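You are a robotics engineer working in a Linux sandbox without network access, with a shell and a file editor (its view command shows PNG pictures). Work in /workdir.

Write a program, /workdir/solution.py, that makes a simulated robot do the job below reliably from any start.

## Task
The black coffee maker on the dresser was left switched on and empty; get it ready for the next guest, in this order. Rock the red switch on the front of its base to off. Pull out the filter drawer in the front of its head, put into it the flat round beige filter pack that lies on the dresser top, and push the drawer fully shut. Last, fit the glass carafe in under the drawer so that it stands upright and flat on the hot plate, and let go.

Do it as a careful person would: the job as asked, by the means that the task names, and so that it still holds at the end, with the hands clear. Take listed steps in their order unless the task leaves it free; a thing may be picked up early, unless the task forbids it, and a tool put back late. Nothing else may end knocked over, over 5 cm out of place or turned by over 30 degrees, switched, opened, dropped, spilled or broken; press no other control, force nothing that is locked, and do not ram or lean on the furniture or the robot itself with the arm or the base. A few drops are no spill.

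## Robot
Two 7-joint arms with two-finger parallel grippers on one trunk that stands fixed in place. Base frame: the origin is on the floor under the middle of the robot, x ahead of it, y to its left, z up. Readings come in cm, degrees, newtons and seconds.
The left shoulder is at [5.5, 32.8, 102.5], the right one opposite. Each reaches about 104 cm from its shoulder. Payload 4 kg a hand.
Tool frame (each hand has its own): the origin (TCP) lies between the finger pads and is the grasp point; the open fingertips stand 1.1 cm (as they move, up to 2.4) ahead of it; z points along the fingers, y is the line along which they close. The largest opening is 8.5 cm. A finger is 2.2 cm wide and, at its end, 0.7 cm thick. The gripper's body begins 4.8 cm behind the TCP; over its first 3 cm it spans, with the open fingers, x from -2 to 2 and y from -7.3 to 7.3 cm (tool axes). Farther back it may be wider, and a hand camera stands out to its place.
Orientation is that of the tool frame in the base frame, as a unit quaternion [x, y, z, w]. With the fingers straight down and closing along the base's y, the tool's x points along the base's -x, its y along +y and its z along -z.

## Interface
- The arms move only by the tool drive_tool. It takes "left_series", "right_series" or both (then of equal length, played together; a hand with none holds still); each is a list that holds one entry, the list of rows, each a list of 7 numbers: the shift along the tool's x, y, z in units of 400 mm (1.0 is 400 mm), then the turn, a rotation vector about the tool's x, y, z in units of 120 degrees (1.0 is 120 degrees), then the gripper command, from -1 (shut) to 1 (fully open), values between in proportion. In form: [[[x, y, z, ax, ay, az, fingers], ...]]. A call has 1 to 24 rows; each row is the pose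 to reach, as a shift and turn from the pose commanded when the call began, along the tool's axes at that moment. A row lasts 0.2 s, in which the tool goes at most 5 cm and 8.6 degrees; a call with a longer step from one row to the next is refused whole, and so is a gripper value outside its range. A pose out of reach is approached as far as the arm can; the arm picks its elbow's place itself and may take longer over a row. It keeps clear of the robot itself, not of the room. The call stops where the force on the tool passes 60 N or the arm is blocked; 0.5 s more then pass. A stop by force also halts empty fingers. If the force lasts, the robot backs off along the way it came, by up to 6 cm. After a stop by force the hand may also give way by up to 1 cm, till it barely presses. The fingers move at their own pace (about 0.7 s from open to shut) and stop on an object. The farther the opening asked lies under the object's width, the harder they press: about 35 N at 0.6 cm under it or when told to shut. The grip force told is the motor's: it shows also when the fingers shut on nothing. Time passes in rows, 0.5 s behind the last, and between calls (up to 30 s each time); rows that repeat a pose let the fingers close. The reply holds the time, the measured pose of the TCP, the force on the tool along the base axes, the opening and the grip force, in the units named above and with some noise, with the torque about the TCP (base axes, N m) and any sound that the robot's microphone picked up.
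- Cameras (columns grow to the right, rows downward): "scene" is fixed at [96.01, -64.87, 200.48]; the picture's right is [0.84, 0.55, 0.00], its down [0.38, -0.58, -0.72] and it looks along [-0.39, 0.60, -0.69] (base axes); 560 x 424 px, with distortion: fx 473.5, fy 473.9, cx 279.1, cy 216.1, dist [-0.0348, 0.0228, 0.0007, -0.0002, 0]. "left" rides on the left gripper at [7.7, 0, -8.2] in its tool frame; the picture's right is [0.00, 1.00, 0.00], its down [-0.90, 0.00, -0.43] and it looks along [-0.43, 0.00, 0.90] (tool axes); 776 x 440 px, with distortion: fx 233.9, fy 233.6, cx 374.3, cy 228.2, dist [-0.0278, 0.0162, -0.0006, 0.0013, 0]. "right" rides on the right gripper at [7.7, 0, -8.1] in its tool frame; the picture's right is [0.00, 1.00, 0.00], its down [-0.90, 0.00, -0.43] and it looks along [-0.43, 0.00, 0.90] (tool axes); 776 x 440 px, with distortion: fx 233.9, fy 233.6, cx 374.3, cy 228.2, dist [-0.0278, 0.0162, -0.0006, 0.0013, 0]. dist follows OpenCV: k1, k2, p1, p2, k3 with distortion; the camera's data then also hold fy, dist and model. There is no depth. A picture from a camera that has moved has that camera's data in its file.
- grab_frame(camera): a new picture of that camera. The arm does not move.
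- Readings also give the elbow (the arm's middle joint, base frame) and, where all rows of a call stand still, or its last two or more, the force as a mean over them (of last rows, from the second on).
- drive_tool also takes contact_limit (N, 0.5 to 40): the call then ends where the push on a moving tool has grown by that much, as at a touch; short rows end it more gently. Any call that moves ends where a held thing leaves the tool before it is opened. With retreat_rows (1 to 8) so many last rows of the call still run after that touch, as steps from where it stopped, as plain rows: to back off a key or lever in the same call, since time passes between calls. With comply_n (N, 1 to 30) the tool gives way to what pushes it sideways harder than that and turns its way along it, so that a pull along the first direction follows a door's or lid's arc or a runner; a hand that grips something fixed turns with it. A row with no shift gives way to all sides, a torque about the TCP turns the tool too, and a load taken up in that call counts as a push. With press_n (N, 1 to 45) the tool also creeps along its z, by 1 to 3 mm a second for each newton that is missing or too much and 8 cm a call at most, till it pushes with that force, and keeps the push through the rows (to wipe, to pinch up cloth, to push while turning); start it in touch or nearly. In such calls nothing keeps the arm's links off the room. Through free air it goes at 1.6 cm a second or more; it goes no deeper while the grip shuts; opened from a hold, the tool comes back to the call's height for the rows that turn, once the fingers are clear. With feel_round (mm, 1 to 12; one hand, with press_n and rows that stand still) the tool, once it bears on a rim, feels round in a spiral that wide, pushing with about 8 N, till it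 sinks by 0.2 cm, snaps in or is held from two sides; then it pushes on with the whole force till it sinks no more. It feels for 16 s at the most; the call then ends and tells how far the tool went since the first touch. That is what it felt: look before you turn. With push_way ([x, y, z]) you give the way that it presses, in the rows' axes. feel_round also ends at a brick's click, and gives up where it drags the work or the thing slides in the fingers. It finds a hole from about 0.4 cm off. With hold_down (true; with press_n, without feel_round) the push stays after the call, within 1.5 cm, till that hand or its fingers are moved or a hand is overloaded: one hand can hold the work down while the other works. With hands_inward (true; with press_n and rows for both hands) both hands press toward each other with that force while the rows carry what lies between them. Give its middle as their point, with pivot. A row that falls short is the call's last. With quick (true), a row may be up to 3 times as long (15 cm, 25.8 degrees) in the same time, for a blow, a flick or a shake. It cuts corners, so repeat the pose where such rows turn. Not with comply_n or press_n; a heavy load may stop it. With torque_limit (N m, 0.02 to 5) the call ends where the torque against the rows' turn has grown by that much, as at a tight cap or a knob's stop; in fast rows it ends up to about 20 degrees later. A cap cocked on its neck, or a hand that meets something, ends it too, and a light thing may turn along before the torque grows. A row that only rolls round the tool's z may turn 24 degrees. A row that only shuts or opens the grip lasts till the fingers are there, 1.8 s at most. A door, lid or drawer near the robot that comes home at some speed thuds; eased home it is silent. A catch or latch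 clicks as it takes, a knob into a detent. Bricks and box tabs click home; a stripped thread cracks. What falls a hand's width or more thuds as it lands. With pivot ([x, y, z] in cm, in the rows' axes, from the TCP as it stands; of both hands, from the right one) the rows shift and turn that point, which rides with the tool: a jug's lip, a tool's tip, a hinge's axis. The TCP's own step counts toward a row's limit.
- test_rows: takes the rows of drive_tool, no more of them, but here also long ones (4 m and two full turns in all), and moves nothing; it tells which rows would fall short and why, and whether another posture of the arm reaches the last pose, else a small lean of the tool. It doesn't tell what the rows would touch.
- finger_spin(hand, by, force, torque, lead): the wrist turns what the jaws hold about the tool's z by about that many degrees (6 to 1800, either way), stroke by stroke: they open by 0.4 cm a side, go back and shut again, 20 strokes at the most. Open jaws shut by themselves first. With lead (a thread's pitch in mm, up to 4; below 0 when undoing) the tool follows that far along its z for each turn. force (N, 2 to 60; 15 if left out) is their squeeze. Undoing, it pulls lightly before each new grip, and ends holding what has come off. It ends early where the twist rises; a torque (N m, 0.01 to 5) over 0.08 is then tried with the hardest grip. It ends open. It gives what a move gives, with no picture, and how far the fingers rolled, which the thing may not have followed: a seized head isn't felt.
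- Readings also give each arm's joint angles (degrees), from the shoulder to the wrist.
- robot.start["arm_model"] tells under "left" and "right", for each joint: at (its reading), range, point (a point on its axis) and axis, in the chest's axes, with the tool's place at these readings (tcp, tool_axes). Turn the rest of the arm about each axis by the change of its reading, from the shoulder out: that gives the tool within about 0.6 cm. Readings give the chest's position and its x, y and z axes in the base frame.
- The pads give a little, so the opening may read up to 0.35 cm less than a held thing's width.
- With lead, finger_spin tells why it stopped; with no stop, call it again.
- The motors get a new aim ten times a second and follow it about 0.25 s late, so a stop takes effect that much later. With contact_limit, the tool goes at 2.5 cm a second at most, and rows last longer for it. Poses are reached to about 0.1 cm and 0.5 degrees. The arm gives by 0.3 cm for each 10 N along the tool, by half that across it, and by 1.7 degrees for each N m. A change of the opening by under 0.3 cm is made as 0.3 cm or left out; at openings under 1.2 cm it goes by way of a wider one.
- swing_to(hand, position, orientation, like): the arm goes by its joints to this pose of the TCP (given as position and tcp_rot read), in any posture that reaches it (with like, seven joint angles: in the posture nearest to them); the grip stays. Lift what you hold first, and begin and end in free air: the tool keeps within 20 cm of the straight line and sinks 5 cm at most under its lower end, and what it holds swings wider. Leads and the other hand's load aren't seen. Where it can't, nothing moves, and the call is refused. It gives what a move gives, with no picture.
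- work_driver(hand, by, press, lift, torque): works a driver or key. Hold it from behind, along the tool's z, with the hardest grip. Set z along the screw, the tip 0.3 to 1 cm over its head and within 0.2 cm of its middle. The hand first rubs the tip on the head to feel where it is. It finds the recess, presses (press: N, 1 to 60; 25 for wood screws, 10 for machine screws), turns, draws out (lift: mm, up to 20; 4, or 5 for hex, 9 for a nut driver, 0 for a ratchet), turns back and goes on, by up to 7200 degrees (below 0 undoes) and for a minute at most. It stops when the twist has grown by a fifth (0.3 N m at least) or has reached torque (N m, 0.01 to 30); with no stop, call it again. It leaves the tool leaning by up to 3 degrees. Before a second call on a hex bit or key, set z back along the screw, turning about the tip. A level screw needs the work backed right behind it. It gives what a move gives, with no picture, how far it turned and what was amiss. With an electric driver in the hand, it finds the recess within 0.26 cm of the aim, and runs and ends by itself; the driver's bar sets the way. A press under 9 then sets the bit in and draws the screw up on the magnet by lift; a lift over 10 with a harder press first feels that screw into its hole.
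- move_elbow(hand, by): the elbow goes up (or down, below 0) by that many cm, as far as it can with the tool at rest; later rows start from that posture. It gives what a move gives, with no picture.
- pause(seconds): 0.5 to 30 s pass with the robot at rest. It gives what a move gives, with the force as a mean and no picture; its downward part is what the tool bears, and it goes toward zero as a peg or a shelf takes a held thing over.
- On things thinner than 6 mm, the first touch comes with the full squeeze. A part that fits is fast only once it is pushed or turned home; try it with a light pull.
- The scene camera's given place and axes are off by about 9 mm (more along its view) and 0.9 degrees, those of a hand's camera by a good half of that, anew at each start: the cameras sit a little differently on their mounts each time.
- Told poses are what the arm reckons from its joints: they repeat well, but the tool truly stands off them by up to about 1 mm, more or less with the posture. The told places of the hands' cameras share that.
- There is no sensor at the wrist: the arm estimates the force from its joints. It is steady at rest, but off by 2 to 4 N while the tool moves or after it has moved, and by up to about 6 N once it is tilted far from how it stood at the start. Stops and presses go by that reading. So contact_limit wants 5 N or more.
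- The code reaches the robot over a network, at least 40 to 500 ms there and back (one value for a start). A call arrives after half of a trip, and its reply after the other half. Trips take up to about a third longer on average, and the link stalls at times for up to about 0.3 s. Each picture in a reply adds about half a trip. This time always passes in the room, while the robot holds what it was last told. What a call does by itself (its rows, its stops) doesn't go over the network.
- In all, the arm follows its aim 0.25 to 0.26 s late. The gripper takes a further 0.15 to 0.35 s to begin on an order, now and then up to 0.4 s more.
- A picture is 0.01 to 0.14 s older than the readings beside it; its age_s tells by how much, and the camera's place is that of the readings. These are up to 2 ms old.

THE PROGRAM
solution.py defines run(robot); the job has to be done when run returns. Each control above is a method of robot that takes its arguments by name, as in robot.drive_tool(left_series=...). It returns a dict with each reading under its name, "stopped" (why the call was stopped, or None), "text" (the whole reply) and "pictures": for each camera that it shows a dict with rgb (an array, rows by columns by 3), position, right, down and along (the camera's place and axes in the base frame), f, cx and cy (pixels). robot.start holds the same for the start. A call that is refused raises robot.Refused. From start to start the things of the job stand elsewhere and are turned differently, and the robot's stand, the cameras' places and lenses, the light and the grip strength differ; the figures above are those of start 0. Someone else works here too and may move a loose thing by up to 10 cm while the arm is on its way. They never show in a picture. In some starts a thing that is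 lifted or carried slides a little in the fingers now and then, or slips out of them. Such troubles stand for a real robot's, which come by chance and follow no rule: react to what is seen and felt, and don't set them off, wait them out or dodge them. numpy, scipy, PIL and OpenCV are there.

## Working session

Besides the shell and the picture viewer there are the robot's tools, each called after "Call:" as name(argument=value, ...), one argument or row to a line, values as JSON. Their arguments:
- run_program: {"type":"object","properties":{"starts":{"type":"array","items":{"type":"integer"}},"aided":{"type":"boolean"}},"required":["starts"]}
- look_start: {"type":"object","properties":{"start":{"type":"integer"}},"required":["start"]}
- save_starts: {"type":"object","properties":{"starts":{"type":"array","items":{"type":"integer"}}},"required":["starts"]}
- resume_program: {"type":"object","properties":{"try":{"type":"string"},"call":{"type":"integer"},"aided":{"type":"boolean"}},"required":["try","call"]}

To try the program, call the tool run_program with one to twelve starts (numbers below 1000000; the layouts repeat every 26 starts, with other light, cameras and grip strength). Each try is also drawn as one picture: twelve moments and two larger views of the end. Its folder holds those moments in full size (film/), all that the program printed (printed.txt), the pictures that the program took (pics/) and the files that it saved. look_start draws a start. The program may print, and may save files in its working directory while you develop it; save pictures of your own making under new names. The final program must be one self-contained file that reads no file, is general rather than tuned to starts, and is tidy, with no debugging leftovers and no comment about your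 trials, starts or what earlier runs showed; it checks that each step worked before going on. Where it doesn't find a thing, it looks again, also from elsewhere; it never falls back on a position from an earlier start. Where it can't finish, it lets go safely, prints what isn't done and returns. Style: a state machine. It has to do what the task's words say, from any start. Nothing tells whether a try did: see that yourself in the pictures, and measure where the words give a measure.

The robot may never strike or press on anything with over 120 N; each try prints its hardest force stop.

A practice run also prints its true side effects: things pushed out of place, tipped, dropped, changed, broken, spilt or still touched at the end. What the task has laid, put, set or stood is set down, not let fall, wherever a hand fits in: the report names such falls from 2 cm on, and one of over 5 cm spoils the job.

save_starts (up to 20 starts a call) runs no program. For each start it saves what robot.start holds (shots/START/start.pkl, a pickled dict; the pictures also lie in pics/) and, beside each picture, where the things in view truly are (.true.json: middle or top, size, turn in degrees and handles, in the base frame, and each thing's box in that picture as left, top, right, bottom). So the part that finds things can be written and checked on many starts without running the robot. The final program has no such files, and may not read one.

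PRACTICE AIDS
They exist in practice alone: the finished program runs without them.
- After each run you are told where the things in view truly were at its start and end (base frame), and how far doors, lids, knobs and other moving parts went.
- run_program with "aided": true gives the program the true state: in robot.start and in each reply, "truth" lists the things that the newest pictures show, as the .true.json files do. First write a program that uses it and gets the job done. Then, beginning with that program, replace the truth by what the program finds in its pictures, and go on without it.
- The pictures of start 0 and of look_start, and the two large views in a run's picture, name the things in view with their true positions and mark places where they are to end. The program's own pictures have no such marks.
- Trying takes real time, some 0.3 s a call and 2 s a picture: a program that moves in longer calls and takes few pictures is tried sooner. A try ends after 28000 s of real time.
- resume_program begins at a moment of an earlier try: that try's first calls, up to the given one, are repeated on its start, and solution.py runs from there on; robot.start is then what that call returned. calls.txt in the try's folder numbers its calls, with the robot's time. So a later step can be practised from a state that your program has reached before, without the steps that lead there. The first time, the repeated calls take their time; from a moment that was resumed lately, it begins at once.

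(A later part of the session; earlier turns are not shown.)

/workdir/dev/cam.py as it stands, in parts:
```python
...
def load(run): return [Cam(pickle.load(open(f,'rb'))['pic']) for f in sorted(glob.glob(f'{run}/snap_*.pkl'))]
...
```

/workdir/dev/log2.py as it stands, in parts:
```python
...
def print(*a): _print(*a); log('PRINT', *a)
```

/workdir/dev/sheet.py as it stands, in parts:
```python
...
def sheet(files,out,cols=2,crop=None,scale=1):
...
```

Call:
run_program(
  starts=[107,114,123,126,128,129,115,116,117,118],
  aided=false,
)

```text
start 107: the program ran to its end; ended at 322 s after 210 calls; force stops 0; side effects: none; picture: runs/034_start107/film.png
truly, at the start (base frame, cm): coffee maker switch middle [66.2, -2.5, 116.3], turned to 12.0 degrees (shut -12.0, open 12.0); coffee maker filter drawer middle [72.1, 1.5, 131.1], slid to 0.0 (shut 0.0, open 10.0); regular coffee filter pack middle [54.2, 11.3, 115.7], turned -132.0 degrees; coffee carafe middle [77.4, -14.8, 119.9], turned -83.0 degrees; coffee maker hot plate top [72.8, 1.5, 117.5], turned -90.0 degrees; top dresser drawer middle [62.3, 46.3, 90.7], slid to 0.0 (shut 0.0, open 35.2)
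truly, at the end (base frame, cm): coffee maker switch middle [66.2, -2.6, 116.2], turned to -12.0 degrees (shut -12.0, open 12.0); coffee maker filter drawer middle [72.2, 1.4, 131.1], slid to 0.0 (shut 0.0, open 10.0); regular coffee filter pack middle [73.1, 1.2, 130.4], turned -155.0 degrees; coffee carafe middle [71.1, 2.5, 122.4], turned -31.0 degrees; coffee maker hot plate top [72.9, 1.4, 117.5], turned -90.0 degrees; television volume down key middle [71.4, 19.6, 138.0], slid to -0.0 (shut 0.0, open 0.2); television volume up key middle [71.4, 19.6, 135.0], slid to -0.0 (shut 0.0, open 0.2); television channel down key middle [71.4, 19.6, 132.0], slid to -0.0 (shut 0.0, open 0.2); television channel up key middle [71.4, 19.6, 129.0], slid to -0.0 (shut 0.0, open 0.2); television power key middle [71.4, 19.6, 126.0], slid to -0.0 (shut 0.0, open 0.2); television middle [72.0, 60.2, 142.2], turned -90.0 degrees
truly, parts that move: coffee maker switch turns from -12 (shut) to 12 (open) degrees: 12 at the start, -12 to 12 on the way, -12 at the end; coffee maker filter drawer slides from 0 (shut) to 100 (open) mm: 0 at the start, 0 to 100 on the way, 0 at the end; top dresser drawer slides from 0 (shut) to 352 (open) mm: 0 at the start, 0 to 0 on the way, 0 at the end; television volume down key slides from 0 (shut) to 2 (open) mm: -0 at the start, -0 to -0 on the way, -0 at the end; television volume up key slides from 0 (shut) to 2 (open) mm: -0 at the start, -0 to -0 on the way, -0 at the end; television channel down key slides from 0 (shut) to 2 (open) mm: -0 at the start, -0 to -0 on the way, -0 at the end; television channel up key slides from 0 (shut) to 2 (open) mm: -0 at the start, -0 to -0 on the way, -0 at the end; television power key slides from 0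 (shut) to 2 (open) mm: -0 at the start, -0 to -0 on the way, -0 at the end
The coffee maker is ready.

start 114: the program ran to its end; ended at 389 s after 252 calls; force stops 0; side effects: none; picture: runs/034_start114/film.png
truly, at the start (base frame, cm): coffee maker switch middle [66.2, -2.5, 116.3], turned to 12.0 degrees (shut -12.0, open 12.0); coffee maker filter drawer middle [72.1, 1.5, 131.1], slid to 0.0 (shut 0.0, open 10.0); regular coffee filter pack middle [59.2, 11.2, 115.7], turned -173.0 degrees; coffee carafe middle [70.6, -21.1, 119.9], turned 148.0 degrees; coffee maker hot plate top [72.8, 1.5, 117.5], turned -90.0 degrees; top dresser drawer middle [62.3, 46.3, 90.7], slid to 0.0 (shut 0.0, open 35.2); television channel up key middle [71.4, 19.6, 129.0], slid to -0.0 (shut 0.0, open 0.2); television channel down key middle [71.4, 19.6, 132.0], slid to -0.0 (shut 0.0, open 0.2); television volume up key middle [71.4, 19.6, 135.0], slid to -0.0 (shut 0.0, open 0.2); television volume down key middle [71.4, 19.6, 138.0], slid to -0.0 (shut 0.0, open 0.2)
truly, at the end (base frame, cm): coffee maker switch middle [66.2, -2.6, 116.2], turned to -12.0 degrees (shut -12.0, open 12.0); coffee maker filter drawer middle [72.2, 1.4, 131.1], slid to 0.0 (shut 0.0, open 10.0); coffee carafe middle [71.9, -0.3, 122.4], turned 62.0 degrees; coffee maker hot plate top [72.9, 1.4, 117.5], turned -90.0 degrees; television volume down key middle [71.4, 19.6, 138.0], slid to -0.0 (shut 0.0, open 0.2); television volume up key middle [71.4, 19.6, 135.0], slid to -0.0 (shut 0.0, open 0.2); television channel down key middle [71.4, 19.6, 132.0], slid to -0.0 (shut 0.0, open 0.2); television channel up key middle [71.4, 19.6, 129.0], slid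 to -0.0 (shut 0.0, open 0.2); television power key middle [71.4, 19.6, 126.0], slid to -0.0 (shut 0.0, open 0.2); television middle [72.0, 60.2, 142.2], turned -90.0 degrees
truly, parts that move: coffee maker switch turns from -12 (shut) to 12 (open) degrees: 12 at the start, -12 to 12 on the way, -12 at the end; coffee maker filter drawer slides from 0 (shut) to 100 (open) mm: 0 at the start, 0 to 100 on the way, 0 at the end; top dresser drawer slides from 0 (shut) to 352 (open) mm: 0 at the start, 0 to 0 on the way, 0 at the end; television channel up key slides from 0 (shut) to 2 (open) mm: -0 at the start, -0 to -0 on the way, -0 at the end; television channel down key slides from 0 (shut) to 2 (open) mm: -0 at the start, -0 to -0 on the way, -0 at the end; television volume up key slides from 0 (shut) to 2 (open) mm: -0 at the start, -0 to -0 on the way, -0 at the end; television volume down key slides from 0 (shut) to 2 (open) mm: -0 at the start, -0 to -0 on the way, -0 at the end; television power key slides from 0 (shut) to 2 (open) mm: -0 at the start, -0 to -0 on the way, -0 at the end
load_pack: the left hand did not get there: stopped in row 4 (left hand): the held thing left the tool; the commanded pose is now the measured one
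The coffee maker is ready.

start 123: the program ran to its end; ended at 264 s after 185 calls; force stops 0; side effects: none; picture: runs/034_start123/film.png
truly, at the start (base frame, cm): coffee maker switch middle [71.2, -2.5, 116.3], turned to 12.0 degrees (shut -12.0, open 12.0); coffee maker filter drawer middle [77.1, 1.5, 131.1], slid to 0.0 (shut 0.0, open 10.0); regular coffee filter pack middle [63.2, 5.7, 115.7], turned -103.0 degrees; coffee carafe middle [57.8, -12.9, 119.9], turned -157.0 degrees; coffee maker hot plate top [77.8, 1.5, 117.5], turned -90.0 degrees; top dresser drawer middle [67.3, 46.3, 90.7], slid to 0.0 (shut 0.0, open 35.2)
truly, at the end (base frame, cm): coffee maker switch middle [71.2, -2.6, 116.2], turned to -12.0 degrees (shut -12.0, open 12.0); coffee maker filter drawer middle [77.2, 1.4, 131.1], slid to 0.0 (shut 0.0, open 10.0); coffee carafe middle [76.4, 2.7, 122.4], turned -46.0 degrees; coffee maker hot plate top [77.9, 1.4, 117.5], turned -91.0 degrees; television volume down key middle [76.4, 19.6, 138.0], slid to -0.0 (shut 0.0, open 0.2); television volume up key middle [76.4, 19.6, 135.0], slid to -0.0 (shut 0.0, open 0.2); television channel down key middle [76.4, 19.6, 132.0], slid to -0.0 (shut 0.0, open 0.2); television channel up key middle [76.4, 19.6, 129.0], slid to -0.0 (shut 0.0, open 0.2); television power key middle [76.4, 19.6, 126.0], slid to -0.0 (shut 0.0, open 0.2); television middle [77.0, 60.2, 142.2], turned -90.0 degrees
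truly, parts that move: coffee maker switch turns from -12 (shut) to 12 (open) degrees: 12 at the start, -12 to 12 on the way, -12 at the end; coffee maker filter drawer slides from 0 (shut) to 100 (open) mm: 0 at the start, 0 to 100 on the way, 0 at the end; top dresser drawer slides from 0 (shut) to 352 (open) mm: 0 at the start, 0 to 0 on the way, 0 at the end; television volume down key slides from 0 (shut) to 2 (open) mm: -0 at the start, -0 to -0 on the way, -0 at the end; television volume up key slides from 0 (shut) to 2 (open) mm: -0 at the start, -0 to -0 on the way, -0 at the end; television channel down key slides from 0 (shut) to 2 (open) mm: -0 at the start, -0 to -0 on the way, -0 at the end; television channel up key slides from 0 (shut) to 2 (open) mm: -0 at the start, -0 to -0 on the way, -0 at the end; television power key slides from 0 (shut) to 2 (open) mm: -0 at the start, -0 to -0 on the way, -0 at the end
The coffee maker is ready.

start 126: the program ran to its end; ended at 395 s after 241 calls; force stops 0; side effects: none; picture: runs/034_start126/film.png
truly, at the start (base frame, cm): coffee maker switch middle [55.6, -52.1, 116.3], turned to 12.0 degrees (shut -12.0, open 12.0); coffee maker filter drawer middle [62.7, -53.5, 131.1], slid to 0.0 (shut 0.0, open 10.0); regular coffee filter pack middle [60.4, -36.2, 115.7], turned -44.0 degrees; coffee carafe middle [33.2, -60.1, 119.9], turned -33.0 degrees; coffee maker hot plate top [63.1, -54.0, 117.5], turned -135.0 degrees; boxed coffee portion middle [49.7, -86.5, 119.4], turned -135.0 degrees; coffee caddy middle [50.9, -87.7, 120.3], turned -135.0 degrees; boxed coffee portion middle [50.9, -87.7, 119.4], turned -135.0 degrees; boxed coffee portion middle [52.1, -88.9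, 119.4], turned -135.0 degrees
truly, at the end (base frame, cm): coffee maker switch middle [55.6, -52.1, 116.2], turned to -12.0 degrees (shut -12.0, open 12.0); coffee maker filter drawer middle [62.7, -53.4, 131.1], slid to 0.0 (shut 0.0, open 10.0); regular coffee filter pack middle [63.3, -54.6, 130.4], turned -18.0 degrees; coffee carafe middle [61.5, -53.1, 122.4], turned -29.0 degrees; coffee maker hot plate top [63.2, -53.9, 117.5], turned -135.0 degrees; television volume down key middle [75.0, -40.1, 138.0], slid to -0.0 (shut 0.0, open 0.2); television volume up key middle [75.0, -40.1, 135.0], slid to -0.0 (shut 0.0, open 0.2); television channel down key middle [75.0, -40.1, 132.0], slid to -0.0 (shut 0.0, open 0.2); television channel up key middle [75.0, -40.1, 129.0], slid to -0.0 (shut 0.0, open 0.2); television power key middle [75.0, -40.1, 126.0], slid to -0.0 (shut 0.0, open 0.2); coffee maker middle [66.2, -56.9, 125.8], turned -135.0 degrees; coffee maker water tank middle [70.9, -61.5, 125.2], turned -135.0 degrees
truly, parts that move: coffee maker switch turns from -12 (shut) to 12 (open) degrees: 12 at the start, -12 to 12 on the way, -12 at the end; coffee maker filter drawer slides from 0 (shut) to 100 (open) mm: 0 at the start, 0 to 100 on the way, 0 at the end; television volume down key slides from 0 (shut) to 2 (open) mm: -0 at the start, -0 to -0 on the way, -0 at the end; television volume up key slides from 0 (shut) to 2 (open) mm: -0 at the start, -0 to -0 on the way, -0 at the end; television channel down key slides from 0 (shut) to 2 (open) mm: -0 at the start, -0 to -0 on the way, -0 at the end; television channel up key slides from 0 (shut) to 2 (open) mm: -0 at the start, -0 to -0 on the way, -0 at the end; television power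 key slides from 0 (shut) to 2 (open) mm: -0 at the start, -0 to -0 on the way, -0 at the end; top dresser drawer slides from 0 (shut) to 352 (open) mm: 0 at the start, 0 to 0 on the way, 0 at the end
The coffee maker is ready.

start 128: the program ran to its end; ended at 345 s after 181 calls; force stops 0; side effects: none; picture: runs/034_start128/film.png
truly, at the start (base frame, cm): coffee maker switch middle [76.2, 2.5, 116.3], turned to 12.0 degrees (shut -12.0, open 12.0); coffee maker filter drawer middle [82.1, 6.5, 131.1], slid to 0.0 (shut 0.0, open 10.0); regular coffee filter pack middle [68.3, 14.5, 115.7], turned 51.0 degrees; coffee carafe middle [83.0, -22.4, 119.9], turned -122.0 degrees; coffee maker hot plate top [82.8, 6.5, 117.5], turned -90.0 degrees
truly, at the end (base frame, cm): coffee maker switch middle [76.0, 2.4, 116.2], turned to -12.0 degrees (shut -12.0, open 12.0); coffee maker filter drawer middle [82.0, 6.4, 131.1], slid to 0.0 (shut 0.0, open 10.0); coffee carafe middle [81.3, 7.7, 122.4], turned -47.0 degrees; coffee maker hot plate top [82.6, 6.4, 117.5], turned -90.0 degrees; television volume down key middle [81.4, 24.6, 138.0], slid to -0.0 (shut 0.0, open 0.2); television volume up key middle [81.4, 24.6, 135.0], slid to -0.0 (shut 0.0, open 0.2); television channel down key middle [81.4, 24.6, 132.0], slid to -0.0 (shut 0.0, open 0.2); television channel up key middle [81.4, 24.6, 129.0], slid to -0.0 (shut 0.0, open 0.2); television power key middle [81.4, 24.6, 126.0], slid to -0.0 (shut 0.0, open 0.2)
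truly, parts that move: coffee maker switch turns from -12 (shut) to 12 (open) degrees: 12 at the start, -12 to 12 on the way, -12 at the end; coffee maker filter drawer slides from 0 (shut) to 100 (open) mm: 0 at the start, 0 to 100 on the way, 0 at the end; television volume down key slides from 0 (shut) to 2 (open) mm: -0 at the start, -0 to -0 on the way, -0 at the end; television volume up key slides from 0 (shut) to 2 (open) mm: -0 at the start, -0 to -0 on the way, -0 at the end; television channel down key slides from 0 (shut) to 2 (open) mm: -0 at the start, -0 to -0 on the way, -0 at the end; television channel up key slides from 0 (shut) to 2 (open) mm: -0 at the start, -0 to -0 on the way, -0 at the end; television power key slides from 0 (shut) to 2 (open) mm: -0 at the start, -0 to -0 on the way, -0 at the end
The coffee maker is ready.

start 129: the program ran to its end; ended at 301 s after 209 calls; force stops 0; side effects: none; picture: runs/034_start129/film.png
truly, at the start (base frame, cm): coffee maker switch middle [76.2, -2.5, 116.3], turned to 12.0 degrees (shut -12.0, open 12.0); coffee maker filter drawer middle [82.1, 1.5, 131.1], slid to 0.0 (shut 0.0, open 10.0); regular coffee filter pack middle [69.5, 11.4, 115.7], turned 170.0 degrees; coffee carafe middle [81.0, -32.7, 119.9], turned 94.0 degrees; coffee maker hot plate top [82.8, 1.5, 117.5], turned -90.0 degrees; top dresser drawer middle [72.3, 46.3, 90.7], slid to 0.0 (shut 0.0, open 35.2)
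truly, at the end (base frame, cm): coffee maker switch middle [76.1, -2.4, 116.2], turned to -12.0 degrees (shut -12.0, open 12.0); coffee maker filter drawer middle [82.1, 1.6, 131.1], slid to 0.0 (shut 0.0, open 10.0); coffee carafe middle [80.8, 1.0, 122.4], turned 13.0 degrees; coffee maker hot plate top [82.7, 1.6, 117.5], turned -90.0 degrees; television volume down key middle [81.4, 19.6, 138.0], slid to -0.0 (shut 0.0, open 0.2); television volume up key middle [81.4, 19.6, 135.0], slid to -0.0 (shut 0.0, open 0.2); television channel down key middle [81.4, 19.6, 132.0], slid to -0.0 (shut 0.0, open 0.2); television channel up key middle [81.4, 19.6, 129.0], slid to -0.0 (shut 0.0, open 0.2); television power key middle [81.4, 19.6, 126.0], slid to -0.0 (shut 0.0, open 0.2)
truly, parts that move: coffee maker switch turns from -12 (shut) to 12 (open) degrees: 12 at the start, -12 to 12 on the way, -12 at the end; coffee maker filter drawer slides from 0 (shut) to 100 (open) mm: 0 at the start, 0 to 100 on the way, 0 at the end; top dresser drawer slides from 0 (shut) to 352 (open) mm: 0 at the start, 0 to 0 on the way, 0 at the end; television volume down key slides from 0 (shut) to 2 (open) mm: -0 at the start, -0 to -0 on the way, -0 at the end; television volume up key slides from 0 (shut) to 2 (open) mm: -0 at the start, -0 to -0 on the way, -0 at the end; television channel down key slides from 0 (shut) to 2 (open) mm: -0 at the start, -0 to -0 on the way, -0 at the end; television channel up key slides from 0 (shut) to 2 (open) mm: -0 at the start, -0 to -0 on the way, -0 at the end; television power key slides from 0 (shut) to 2 (open) mm: -0 at the start, -0 to -0 on the way, -0 at the end
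The coffee maker is ready.

start 115: the program ran to its end; ended at 302 s after 213 calls; force stops 0; side effects: none; picture: runs/034_start115/film.png
truly, at the start (base frame, cm): coffee maker switch middle [66.2, 7.5, 116.3], turned to 12.0 degrees (shut -12.0, open 12.0); coffee maker filter drawer middle [72.1, 11.5, 131.1], slid to 0.0 (shut 0.0, open 10.0); regular coffee filter pack middle [55.6, 21.7, 115.7], turned 112.0 degrees; coffee carafe middle [55.6, -12.4, 119.9], turned 57.0 degrees; coffee maker hot plate top [72.8, 11.5, 117.5], turned -90.0 degrees; television channel up key middle [71.4, 29.6, 129.0], slid to -0.0 (shut 0.0, open 0.2); television channel down key middle [71.4, 29.6, 132.0], slid to -0.0 (shut 0.0, open 0.2); top dresser drawer middle [62.3, 56.3, 90.7], slid to 0.0 (shut 0.0, open 35.2); television volume up key middle [71.4, 29.6, 135.0], slid to -0.0 (shut 0.0, open 0.2); television volume down key middle [71.4, 29.6, 138.0], slid to -0.0 (shut 0.0, open 0.2)
truly, at the end (base frame, cm): coffee maker switch middle [66.3, 7.6, 116.2], turned to -12.0 degrees (shut -12.0, open 12.0); coffee maker filter drawer middle [72.3, 11.5, 131.1], slid to 0.0 (shut 0.0, open 10.0); coffee carafe middle [71.0, 11.5, 122.4], turned -1.0 degrees; coffee maker hot plate top [73.0, 11.5, 117.5], turned -90.0 degrees; television volume down key middle [71.4, 29.6, 138.0], slid to -0.0 (shut 0.0, open 0.2); television volume up key middle [71.4, 29.6, 135.0], slid to -0.0 (shut 0.0, open 0.2); television channel down key middle [71.4, 29.6, 132.0], slid to -0.0 (shut 0.0, open 0.2); television channel up key middle [71.4, 29.6, 129.0], slid to -0.0 (shut 0.0, open 0.2); television power key middle [71.4, 29.6, 126.0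], slid to -0.0 (shut 0.0, open 0.2); television middle [72.0, 70.2, 142.2], turned -90.0 degrees
truly, parts that move: coffee maker switch turns from -12 (shut) to 12 (open) degrees: 12 at the start, -12 to 12 on the way, -12 at the end; coffee maker filter drawer slides from 0 (shut) to 100 (open) mm: 0 at the start, 0 to 100 on the way, 0 at the end; television channel up key slides from 0 (shut) to 2 (open) mm: -0 at the start, -0 to -0 on the way, -0 at the end; television channel down key slides from 0 (shut) to 2 (open) mm: -0 at the start, -0 to -0 on the way, -0 at the end; top dresser drawer slides from 0 (shut) to 352 (open) mm: 0 at the start, 0 to 0 on the way, 0 at the end; television volume up key slides from 0 (shut) to 2 (open) mm: -0 at the start, -0 to -0 on the way, -0 at the end; television volume down key slides from 0 (shut) to 2 (open) mm: -0 at the start, -0 to -0 on the way, -0 at the end; television power key slides from 0 (shut) to 2 (open) mm: -0 at the start, -0 to -0 on the way, -0 at the end
The coffee maker is ready.

start 116: the program ran to its end; ended at 332 s after 206 calls; force stops 0; side effects: none; picture: runs/034_start116/film.png
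truly, at the start (base frame, cm): coffee maker switch middle [71.2, 7.5, 116.3], turned to 12.0 degrees (shut -12.0, open 12.0); coffee maker filter drawer middle [77.1, 11.5, 131.1], slid to 0.0 (shut 0.0, open 10.0); regular coffee filter pack middle [59.7, 22.5, 115.7], turned -56.0 degrees; coffee carafe middle [64.3, -17.7, 119.9], turned 45.0 degrees; coffee maker hot plate top [77.8, 11.5, 117.5], turned -90.0 degrees; television power key middle [76.4, 29.6, 126.0], slid to -0.0 (shut 0.0, open 0.2); television channel up key middle [76.4, 29.6, 129.0], slid to -0.0 (shut 0.0, open 0.2); television channel down key middle [76.4, 29.6, 132.0], slid to -0.0 (shut 0.0, open 0.2); top dresser drawer middle [67.3, 56.3, 90.7], slid to 0.0 (shut 0.0, open 35.2)
truly, at the end (base frame, cm): coffee maker switch middle [71.0, 7.4, 116.2], turned to -12.0 degrees (shut -12.0, open 12.0); coffee maker filter drawer middle [77.0, 11.4, 131.1], slid to 0.0 (shut 0.0, open 10.0); coffee carafe middle [75.7, 11.5, 122.4], turned 1.0 degrees; coffee maker hot plate top [77.7, 11.4, 117.5], turned -90.0 degrees; television volume down key middle [76.4, 29.6, 138.0], slid to -0.0 (shut 0.0, open 0.2); television volume up key middle [76.4, 29.6, 135.0], slid to -0.0 (shut 0.0, open 0.2); television channel down key middle [76.4, 29.6, 132.0], slid to -0.0 (shut 0.0, open 0.2); television channel up key middle [76.4, 29.6, 129.0], slid to -0.0 (shut 0.0, open 0.2); television power key middle [76.4, 29.6, 126.0], slid to -0.0 (shut 0.0, open 0.2)
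truly, parts that move: coffee maker switch turns from -12 (shut) to 12 (open) degrees: 12 at the start, -12 to 12 on the way, -12 at the end; coffee maker filter drawer slides from 0 (shut) to 100 (open) mm: 0 at the start, 0 to 100 on the way, 0 at the end; television power key slides from 0 (shut) to 2 (open) mm: -0 at the start, -0 to -0 on the way, -0 at the end; television channel up key slides from 0 (shut) to 2 (open) mm: -0 at the start, -0 to -0 on the way, -0 at the end; television channel down key slides from 0 (shut) to 2 (open) mm: -0 at the start, -0 to -0 on the way, -0 at the end; top dresser drawer slides from 0 (shut) to 352 (open) mm: 0 at the start, 0 to 0 on the way, 0 at the end; television volume down key slides from 0 (shut) to 2 (open) mm: -0 at the start, -0 to -0 on the way, -0 at the end; television volume up key slides from 0 (shut) to 2 (open) mm: -0 at the start, -0 to -0 on the way, -0 at the end
The coffee maker is ready.

start 117: the program ran to its end; ended at 266 s after 198 calls; force stops 0; side effects: none; picture: runs/034_start117/film.png
truly, at the start (base frame, cm): coffee maker switch middle [71.2, 2.5, 116.3], turned to 12.0 degrees (shut -12.0, open 12.0); coffee maker filter drawer middle [77.1, 6.5, 131.1], slid to 0.0 (shut 0.0, open 10.0); regular coffee filter pack middle [59.8, 13.7, 115.7], turned 79.0 degrees; coffee carafe middle [58.7, -15.1, 119.9], turned 40.0 degrees; coffee maker hot plate top [77.8, 6.5, 117.5], turned -90.0 degrees; top dresser drawer middle [67.3, 51.3, 90.7], slid to 0.0 (shut 0.0, open 35.2)
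truly, at the end (base frame, cm): coffee maker switch middle [71.0, 2.5, 116.2], turned to -12.0 degrees (shut -12.0, open 12.0); coffee maker filter drawer middle [77.0, 6.5, 131.1], slid to 0.0 (shut 0.0, open 10.0); coffee carafe middle [76.0, 6.6, 122.4], turned 0.0 degrees; coffee maker hot plate top [77.6, 6.5, 117.5], turned -90.0 degrees; television volume down key middle [76.4, 24.6, 138.0], slid to -0.0 (shut 0.0, open 0.2); television volume up key middle [76.4, 24.6, 135.0], slid to -0.0 (shut 0.0, open 0.2); television channel down key middle [76.4, 24.6, 132.0], slid to -0.0 (shut 0.0, open 0.2); television channel up key middle [76.4, 24.6, 129.0], slid to -0.0 (shut 0.0, open 0.2); television power key middle [76.4, 24.6, 126.0], slid to -0.0 (shut 0.0, open 0.2); television middle [77.0, 65.2, 142.2], turned -90.0 degrees
truly, parts that move: coffee maker switch turns from -12 (shut) to 12 (open) degrees: 12 at the start, -12 to 12 on the way, -12 at the end; coffee maker filter drawer slides from 0 (shut) to 100 (open) mm: 0 at the start, 0 to 100 on the way, 0 at the end; top dresser drawer slides from 0 (shut) to 352 (open) mm: 0 at the start, 0 to 0 on the way, 0 at the end; television volume down key slides from 0 (shut) to 2 (open) mm: -0 at the start, -0 to -0 on the way, -0 at the end; television volume up key slides from 0 (shut) to 2 (open) mm: -0 at the start, -0 to -0 on the way, -0 at the end; television channel down key slides from 0 (shut) to 2 (open) mm: -0 at the start, -0 to -0 on the way, -0 at the end; television channel up key slides from 0 (shut) to 2 (open) mm: -0 at the start, -0 to -0 on the way, -0 at the end; television power key slides from 0 (shut) to 2 (open) mm: -0 at the start, -0 to -0 on the way, -0 at the end
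The coffee maker is ready.

start 118: the program ran to its end; ended at 280 s after 166 calls; force stops 0; side effects: none; picture: runs/034_start118/film.png
truly, at the start (base frame, cm): coffee maker switch middle [71.2, -2.5, 116.3], turned to 12.0 degrees (shut -12.0, open 12.0); coffee maker filter drawer middle [77.1, 1.5, 131.1], slid to 0.0 (shut 0.0, open 10.0); regular coffee filter pack middle [63.2, 4.7, 115.7], turned 172.0 degrees; coffee carafe middle [61.0, -18.8, 119.9], turned -27.0 degrees; coffee maker hot plate top [77.8, 1.5, 117.5], turned -90.0 degrees; top dresser drawer middle [67.3, 46.3, 90.7], slid to 0.0 (shut 0.0, open 35.2)
truly, at the end (base frame, cm): coffee maker switch middle [71.3, -2.2, 116.2], turned to -12.0 degrees (shut -12.0, open 12.0); coffee maker filter drawer middle [77.3, 1.7, 131.1], slid to 0.0 (shut 0.0, open 10.0); coffee carafe middle [76.0, 1.7, 122.4], turned -1.0 degrees; coffee maker hot plate top [78.0, 1.7, 117.5], turned -91.0 degrees; television volume down key middle [76.4, 19.6, 138.0], slid to -0.0 (shut 0.0, open 0.2); television volume up key middle [76.4, 19.6, 135.0], slid to -0.0 (shut 0.0, open 0.2); television channel down key middle [76.4, 19.6, 132.0], slid to -0.0 (shut 0.0, open 0.2); television channel up key middle [76.4, 19.6, 129.0], slid to -0.0 (shut 0.0, open 0.2); television power key middle [76.4, 19.6, 126.0], slid to -0.0 (shut 0.0, open 0.2); television middle [77.0, 60.2, 142.2], turned -90.0 degrees
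truly, parts that move: coffee maker switch turns from -12 (shut) to 12 (open) degrees: 12 at the start, -12 to 12 on the way, -12 at the end; coffee maker filter drawer slides from 0 (shut) to 100 (open) mm: 0 at the start, 0 to 100 on the way, 0 at the end; top dresser drawer slides from 0 (shut) to 352 (open) mm: 0 at the start, 0 to 0 on the way, 0 at the end; television volume down key slides from 0 (shut) to 2 (open) mm: -0 at the start, -0 to -0 on the way, -0 at the end; television volume up key slides from 0 (shut) to 2 (open) mm: -0 at the start, -0 to -0 on the way, -0 at the end; television channel down key slides from 0 (shut) to 2 (open) mm: -0 at the start, -0 to -0 on the way, -0 at the end; television channel up key slides from 0 (shut) to 2 (open) mm: -0 at the start, -0 to -0 on the way, -0 at the end; television power key slides from 0 (shut) to 2 (open) mm: -0 at the start, -0 to -0 on the way, -0 at the end
The coffee maker is ready.
```

```bash
cd /workdir && ls runs/034_start114 runs/034_start114/pics | head -100 && grep -n -i -E "left the tool|thud|sound" runs/034_start*/calls.txt | head; head -5 runs/034_start114/calls.txt; cat dev/sheet.py
```

```text
runs/034_start114:
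calls.txt
film
film.png
pics
printed.txt
solution.py

runs/034_start114/pics:
000_left.json
000_left.png
000_right.json
000_right.png
000_scene.json
000_scene.png
007_left.json
007_left.png
008_right.json
008_right.png
013_left.json
013_left.png
023_left.json
023_left.png
029_left.json
029_left.png
033_left.json
033_left.png
038_left.json
038_left.png
043_left.json
043_left.png
048_left.json
048_left.png
053_left.json
053_left.png
056_left.json
056_left.png
058_left.json
058_left.png
062_left.json
062_left.png
073_left.json
073_left.png
077_left.json
077_left.png
079_left.json
079_left.png
103_left.json
103_left.png
111_left.json
111_left.png
116_left.json
116_left.png
118_left.json
118_left.png
143_left.json
143_left.png
150_left.json
150_left.png
166_left.json
166_left.png
171_left.json
171_left.png
173_left.json
173_left.png
175_left.json
175_left.png
190_left.json
190_left.png
201_right.json
201_right.png
208_right.json
208_right.png
213_right.json
213_right.png
235_right.json
235_right.png
238_right.json
238_right.png
242_right.json
242_right.png
265_right.json
265_right.png
267_right.json
267_right.png
269_right.json
269_right.png
271_right.json
271_right.png
273_right.json
273_right.png
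278_right.json
278_right.png
282_right.json
282_right.png
1 1.4 s drive_tool
2 8.7 s swing_to
3 10.2 s drive_tool
4 17.2 s swing_to
5 17.5 s grab_frame
import sys,glob,pickle
from PIL import Image,ImageDraw
def sheet(files,out,cols=2,crop=None,scale=1):
    ims=[]
    for f in files:
        im=Image.fromarray(pickle.load(open(f,'rb'))['pic']['rgb']) if f.endswith('pkl') else Image.open(f).convert('RGB')
        if crop: im=im.crop(crop)
        if scale!=1: im=im.resize((int(im.width*scale),int(im.height*scale)),Image.LANCZOS)
        ImageDraw.Draw(im).text((4,4),f[-34:],fill=(0,255,0)); ims.append(im)
    w=max(i.width for i in ims);h=max(i.height for i in ims)
    W=Image.new('RGB',(w*cols,h*((len(ims)+cols-1)//cols)))
    for j,im in enumerate(ims): W.paste(im,(w*(j%cols),h*(j//cols)))
    W.save(out)
if __name__=='__main__':
    import argparse
    a=argparse.ArgumentParser();a.add_argument('f',nargs='+');a.add_argument('-o',default='pics/v.png');a.add_argument('-c',type=int,default=2);a.add_argument('-s',type=float,default=1);a.add_argument('--crop',default=None)
    a=a.parse_args();sheet(a.f,a.o,a.c,a.crop and tuple(map(int,a.crop.split(','))),a.s)
```

View /workdir/runs/034_start114/film.png

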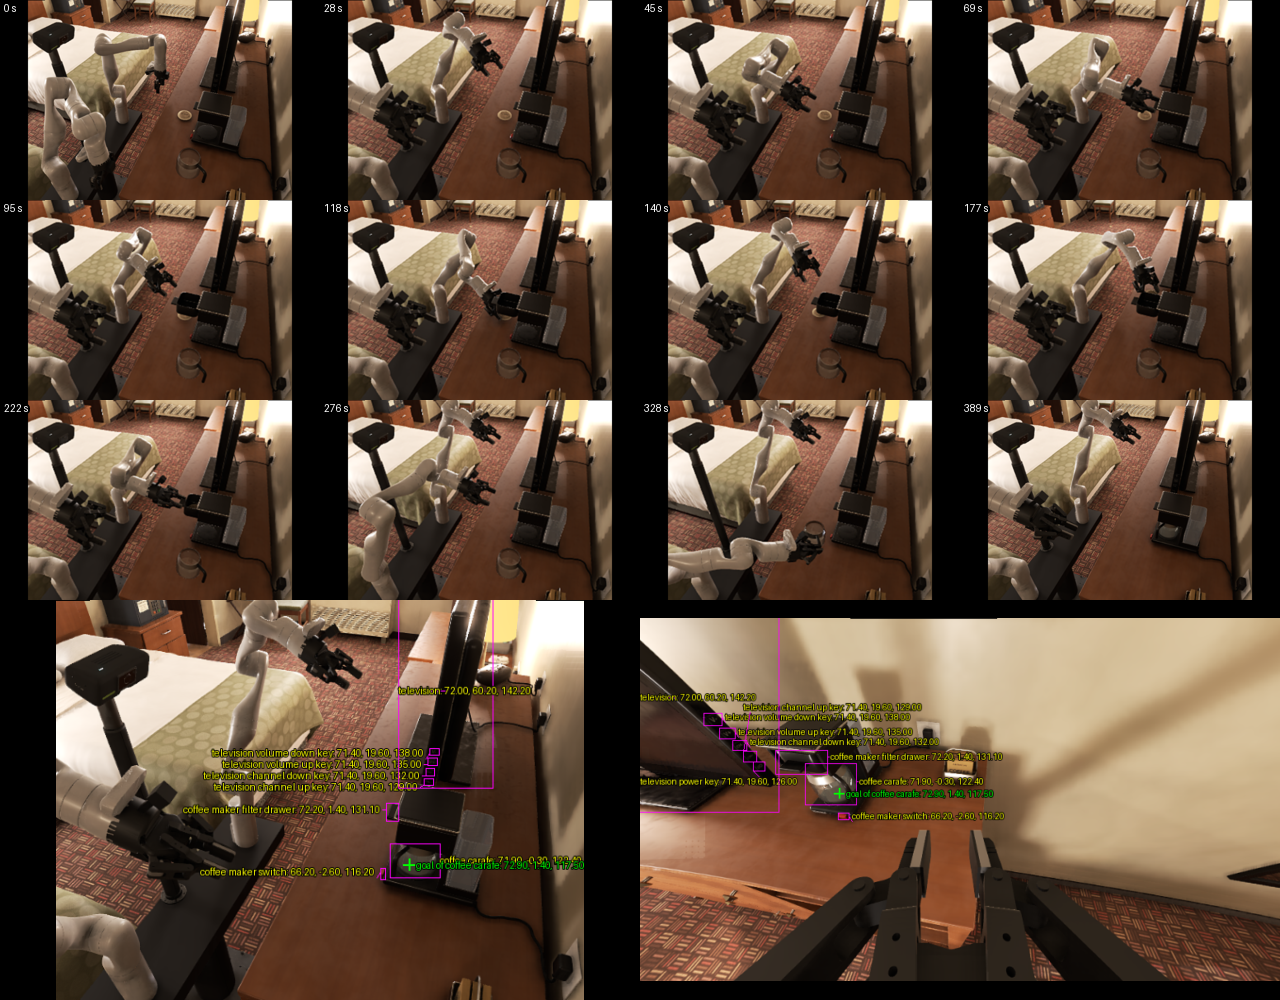

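```bash
cd /workdir && cat > dev/inpack.py <<'E'
import sys,glob,json,os
sys.path.insert(0,'/workdir/dev')
from sheet import sheet
files=[]
for d in sys.argv[1:]:
    js=sorted(glob.glob(d+'/pics/*.json'))
    js=[j for j in js if not os.path.basename(j).startswith('000') and 'true' not in j]
    m=[json.load(open(j)) for j in js]
    pick=None
    for i in range(1,len(m)):
        a,b=m[i-1],m[i]
        if b['along'][2]<-0.78 and a['along'][2]<-0.78 and b['position'][2]>140 and sum((x-y)**2 for x,y in zip(a['position'],b['position']))<2: pick=js[i]
    print(d,pick)
    if pick: files.append(pick[:-5]+'.png')
sheet(files,'pics/v.png',4,(190,60,570,400),0.9)
E
python dev/inpack.py runs/034_start*; python dev/sheet.py runs/034_start114/pics/{079,103,111,116,118,143}_left.png -c 3 -s 0.62 -o pics/v2.png; sed -n 66,100p runs/034_start114/calls.txt | tr '\n' ';'
```

```text
runs/034_start107 runs/034_start107/pics/153_left.json
runs/034_start114 runs/034_start114/pics/150_left.json
runs/034_start115 runs/034_start115/pics/118_left.json
runs/034_start116 runs/034_start116/pics/117_left.json
runs/034_start117 runs/034_start117/pics/113_left.json
runs/034_start118 runs/034_start118/pics/109_left.json
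runs/034_start123 runs/034_start123/pics/110_left.json
runs/034_start126 runs/034_start126/pics/179_right.json
runs/034_start128 runs/034_start128/pics/114_left.json
runs/034_start129 runs/034_start129/pics/106_left.json
66 110.5 s drive_tool;67 111.7 s drive_tool;68 113.5 s drive_tool;69 114.9 s drive_tool;70 116.2 s drive_tool;71 118.0 s drive_tool;72 119.9 s drive_tool;73 121.3 s drive_tool;74 122.6 s drive_tool;75 124.7 s drive_tool;76 126.3 s drive_tool;77 127.7 s move_elbow;78 129.2 s drive_tool;79 130.6 s drive_tool;80 131.9 s drive_tool;81 133.8 s drive_tool;82 134.1 s grab_frame;83 137.2 s drive_tool;84 138.6 s drive_tool;85 140.0 s drive_tool;86 141.4 s drive_tool;87 142.8 s move_elbow;88 144.1 s drive_tool;89 144.4 s grab_frame;90 146.8 s drive_tool;91 148.1 s move_elbow;92 149.3 s drive_tool;93 149.6 s grab_frame;94 151.3 s drive_tool;95 151.6 s grab_frame;96 153.7 s drive_tool;97 155.4 s drive_tool;98 158.2 s drive_tool;99 159.4 s drive_tool;100 161.1 s drive_tool;
```

View /workdir/pics/v.png

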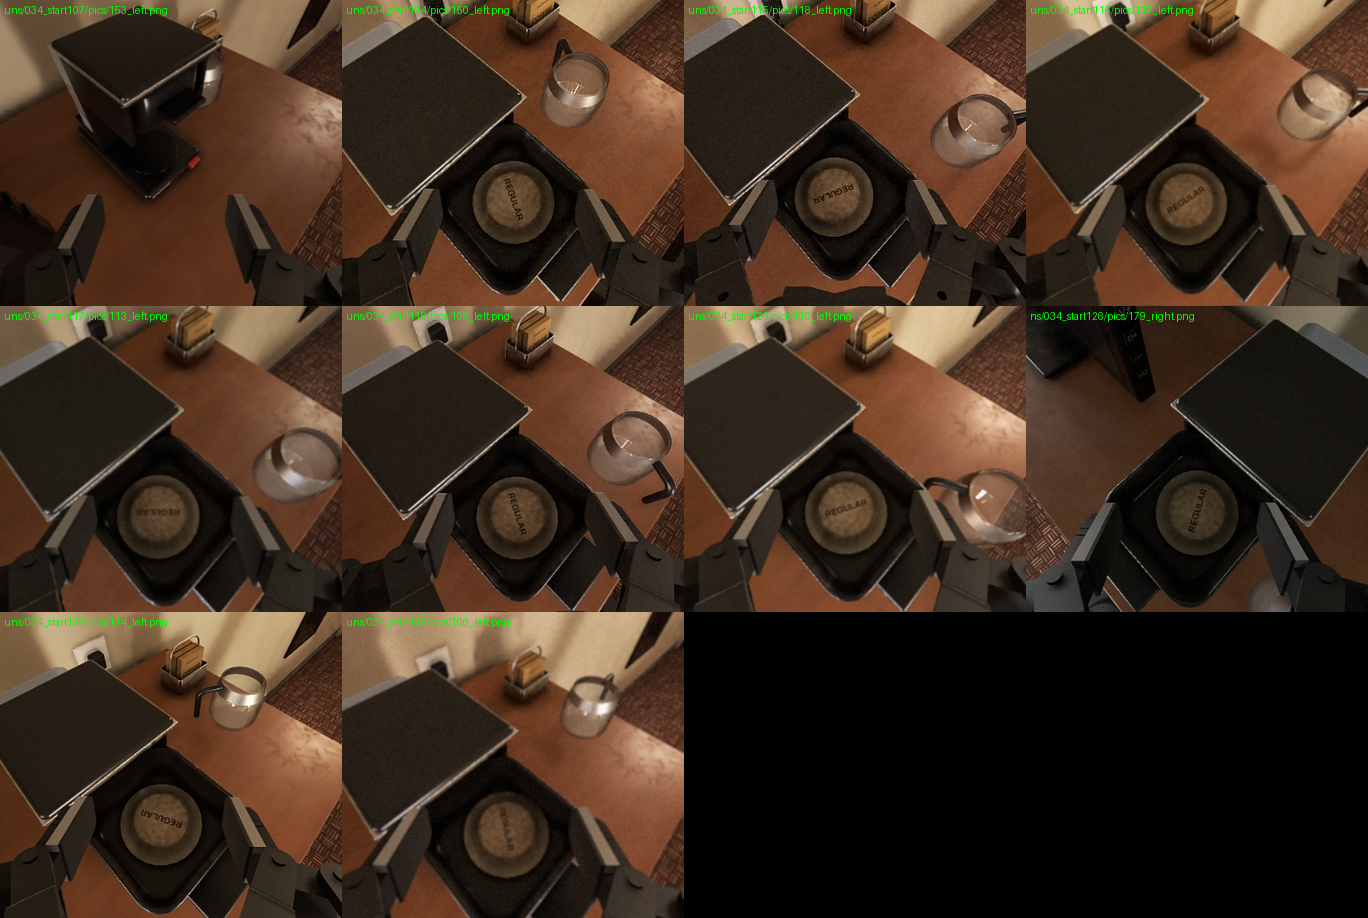

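View /workdir/pics/v2.png

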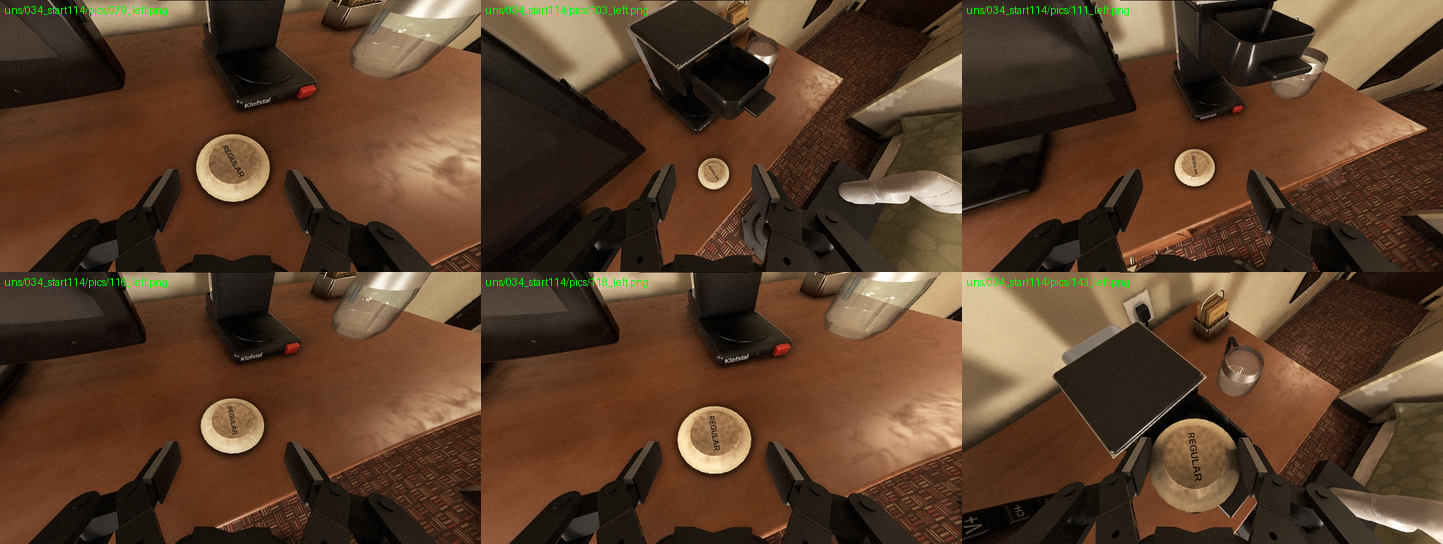

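```bash
cd /workdir && cat > dev/ends.py <<'E'
import sys,glob
sys.path.insert(0,'/workdir/dev')
from sheet import sheet
files=[sorted(glob.glob(d+'/pics/*.png'))[-1] for d in sys.argv[1:]]
sheet(files,'pics/v.png',4,(210,0,550,300),1.0)
E
python dev/ends.py runs/034_start*; cat runs/034_start114/pics/103_left.json | head -c 400; echo; cat runs/034_start114/printed.txt; cmp solution.py runs/034_start114/solution.py && cp solution.py dev/solution_final_034.py
```

```text
{"position": [51.54, 16.71, 151.04], "right": [-0.7161, -0.698, -0.0008], "down": [-0.6465, 0.6637, -0.3762], "along": [0.2632, -0.2689, -0.9265], "f": 233.9, "cx": 374.3, "cy": 228.2, "fy": 233.6, "dist": [-0.0278, 0.0162, -0.0006, 0.0013, 0], "model": "radial", "age_s": 0.106}
load_pack: the left hand did not get there: stopped in row 4 (left hand): the held thing left the tool; the commanded pose is now the measured one
The coffee maker is ready.
```

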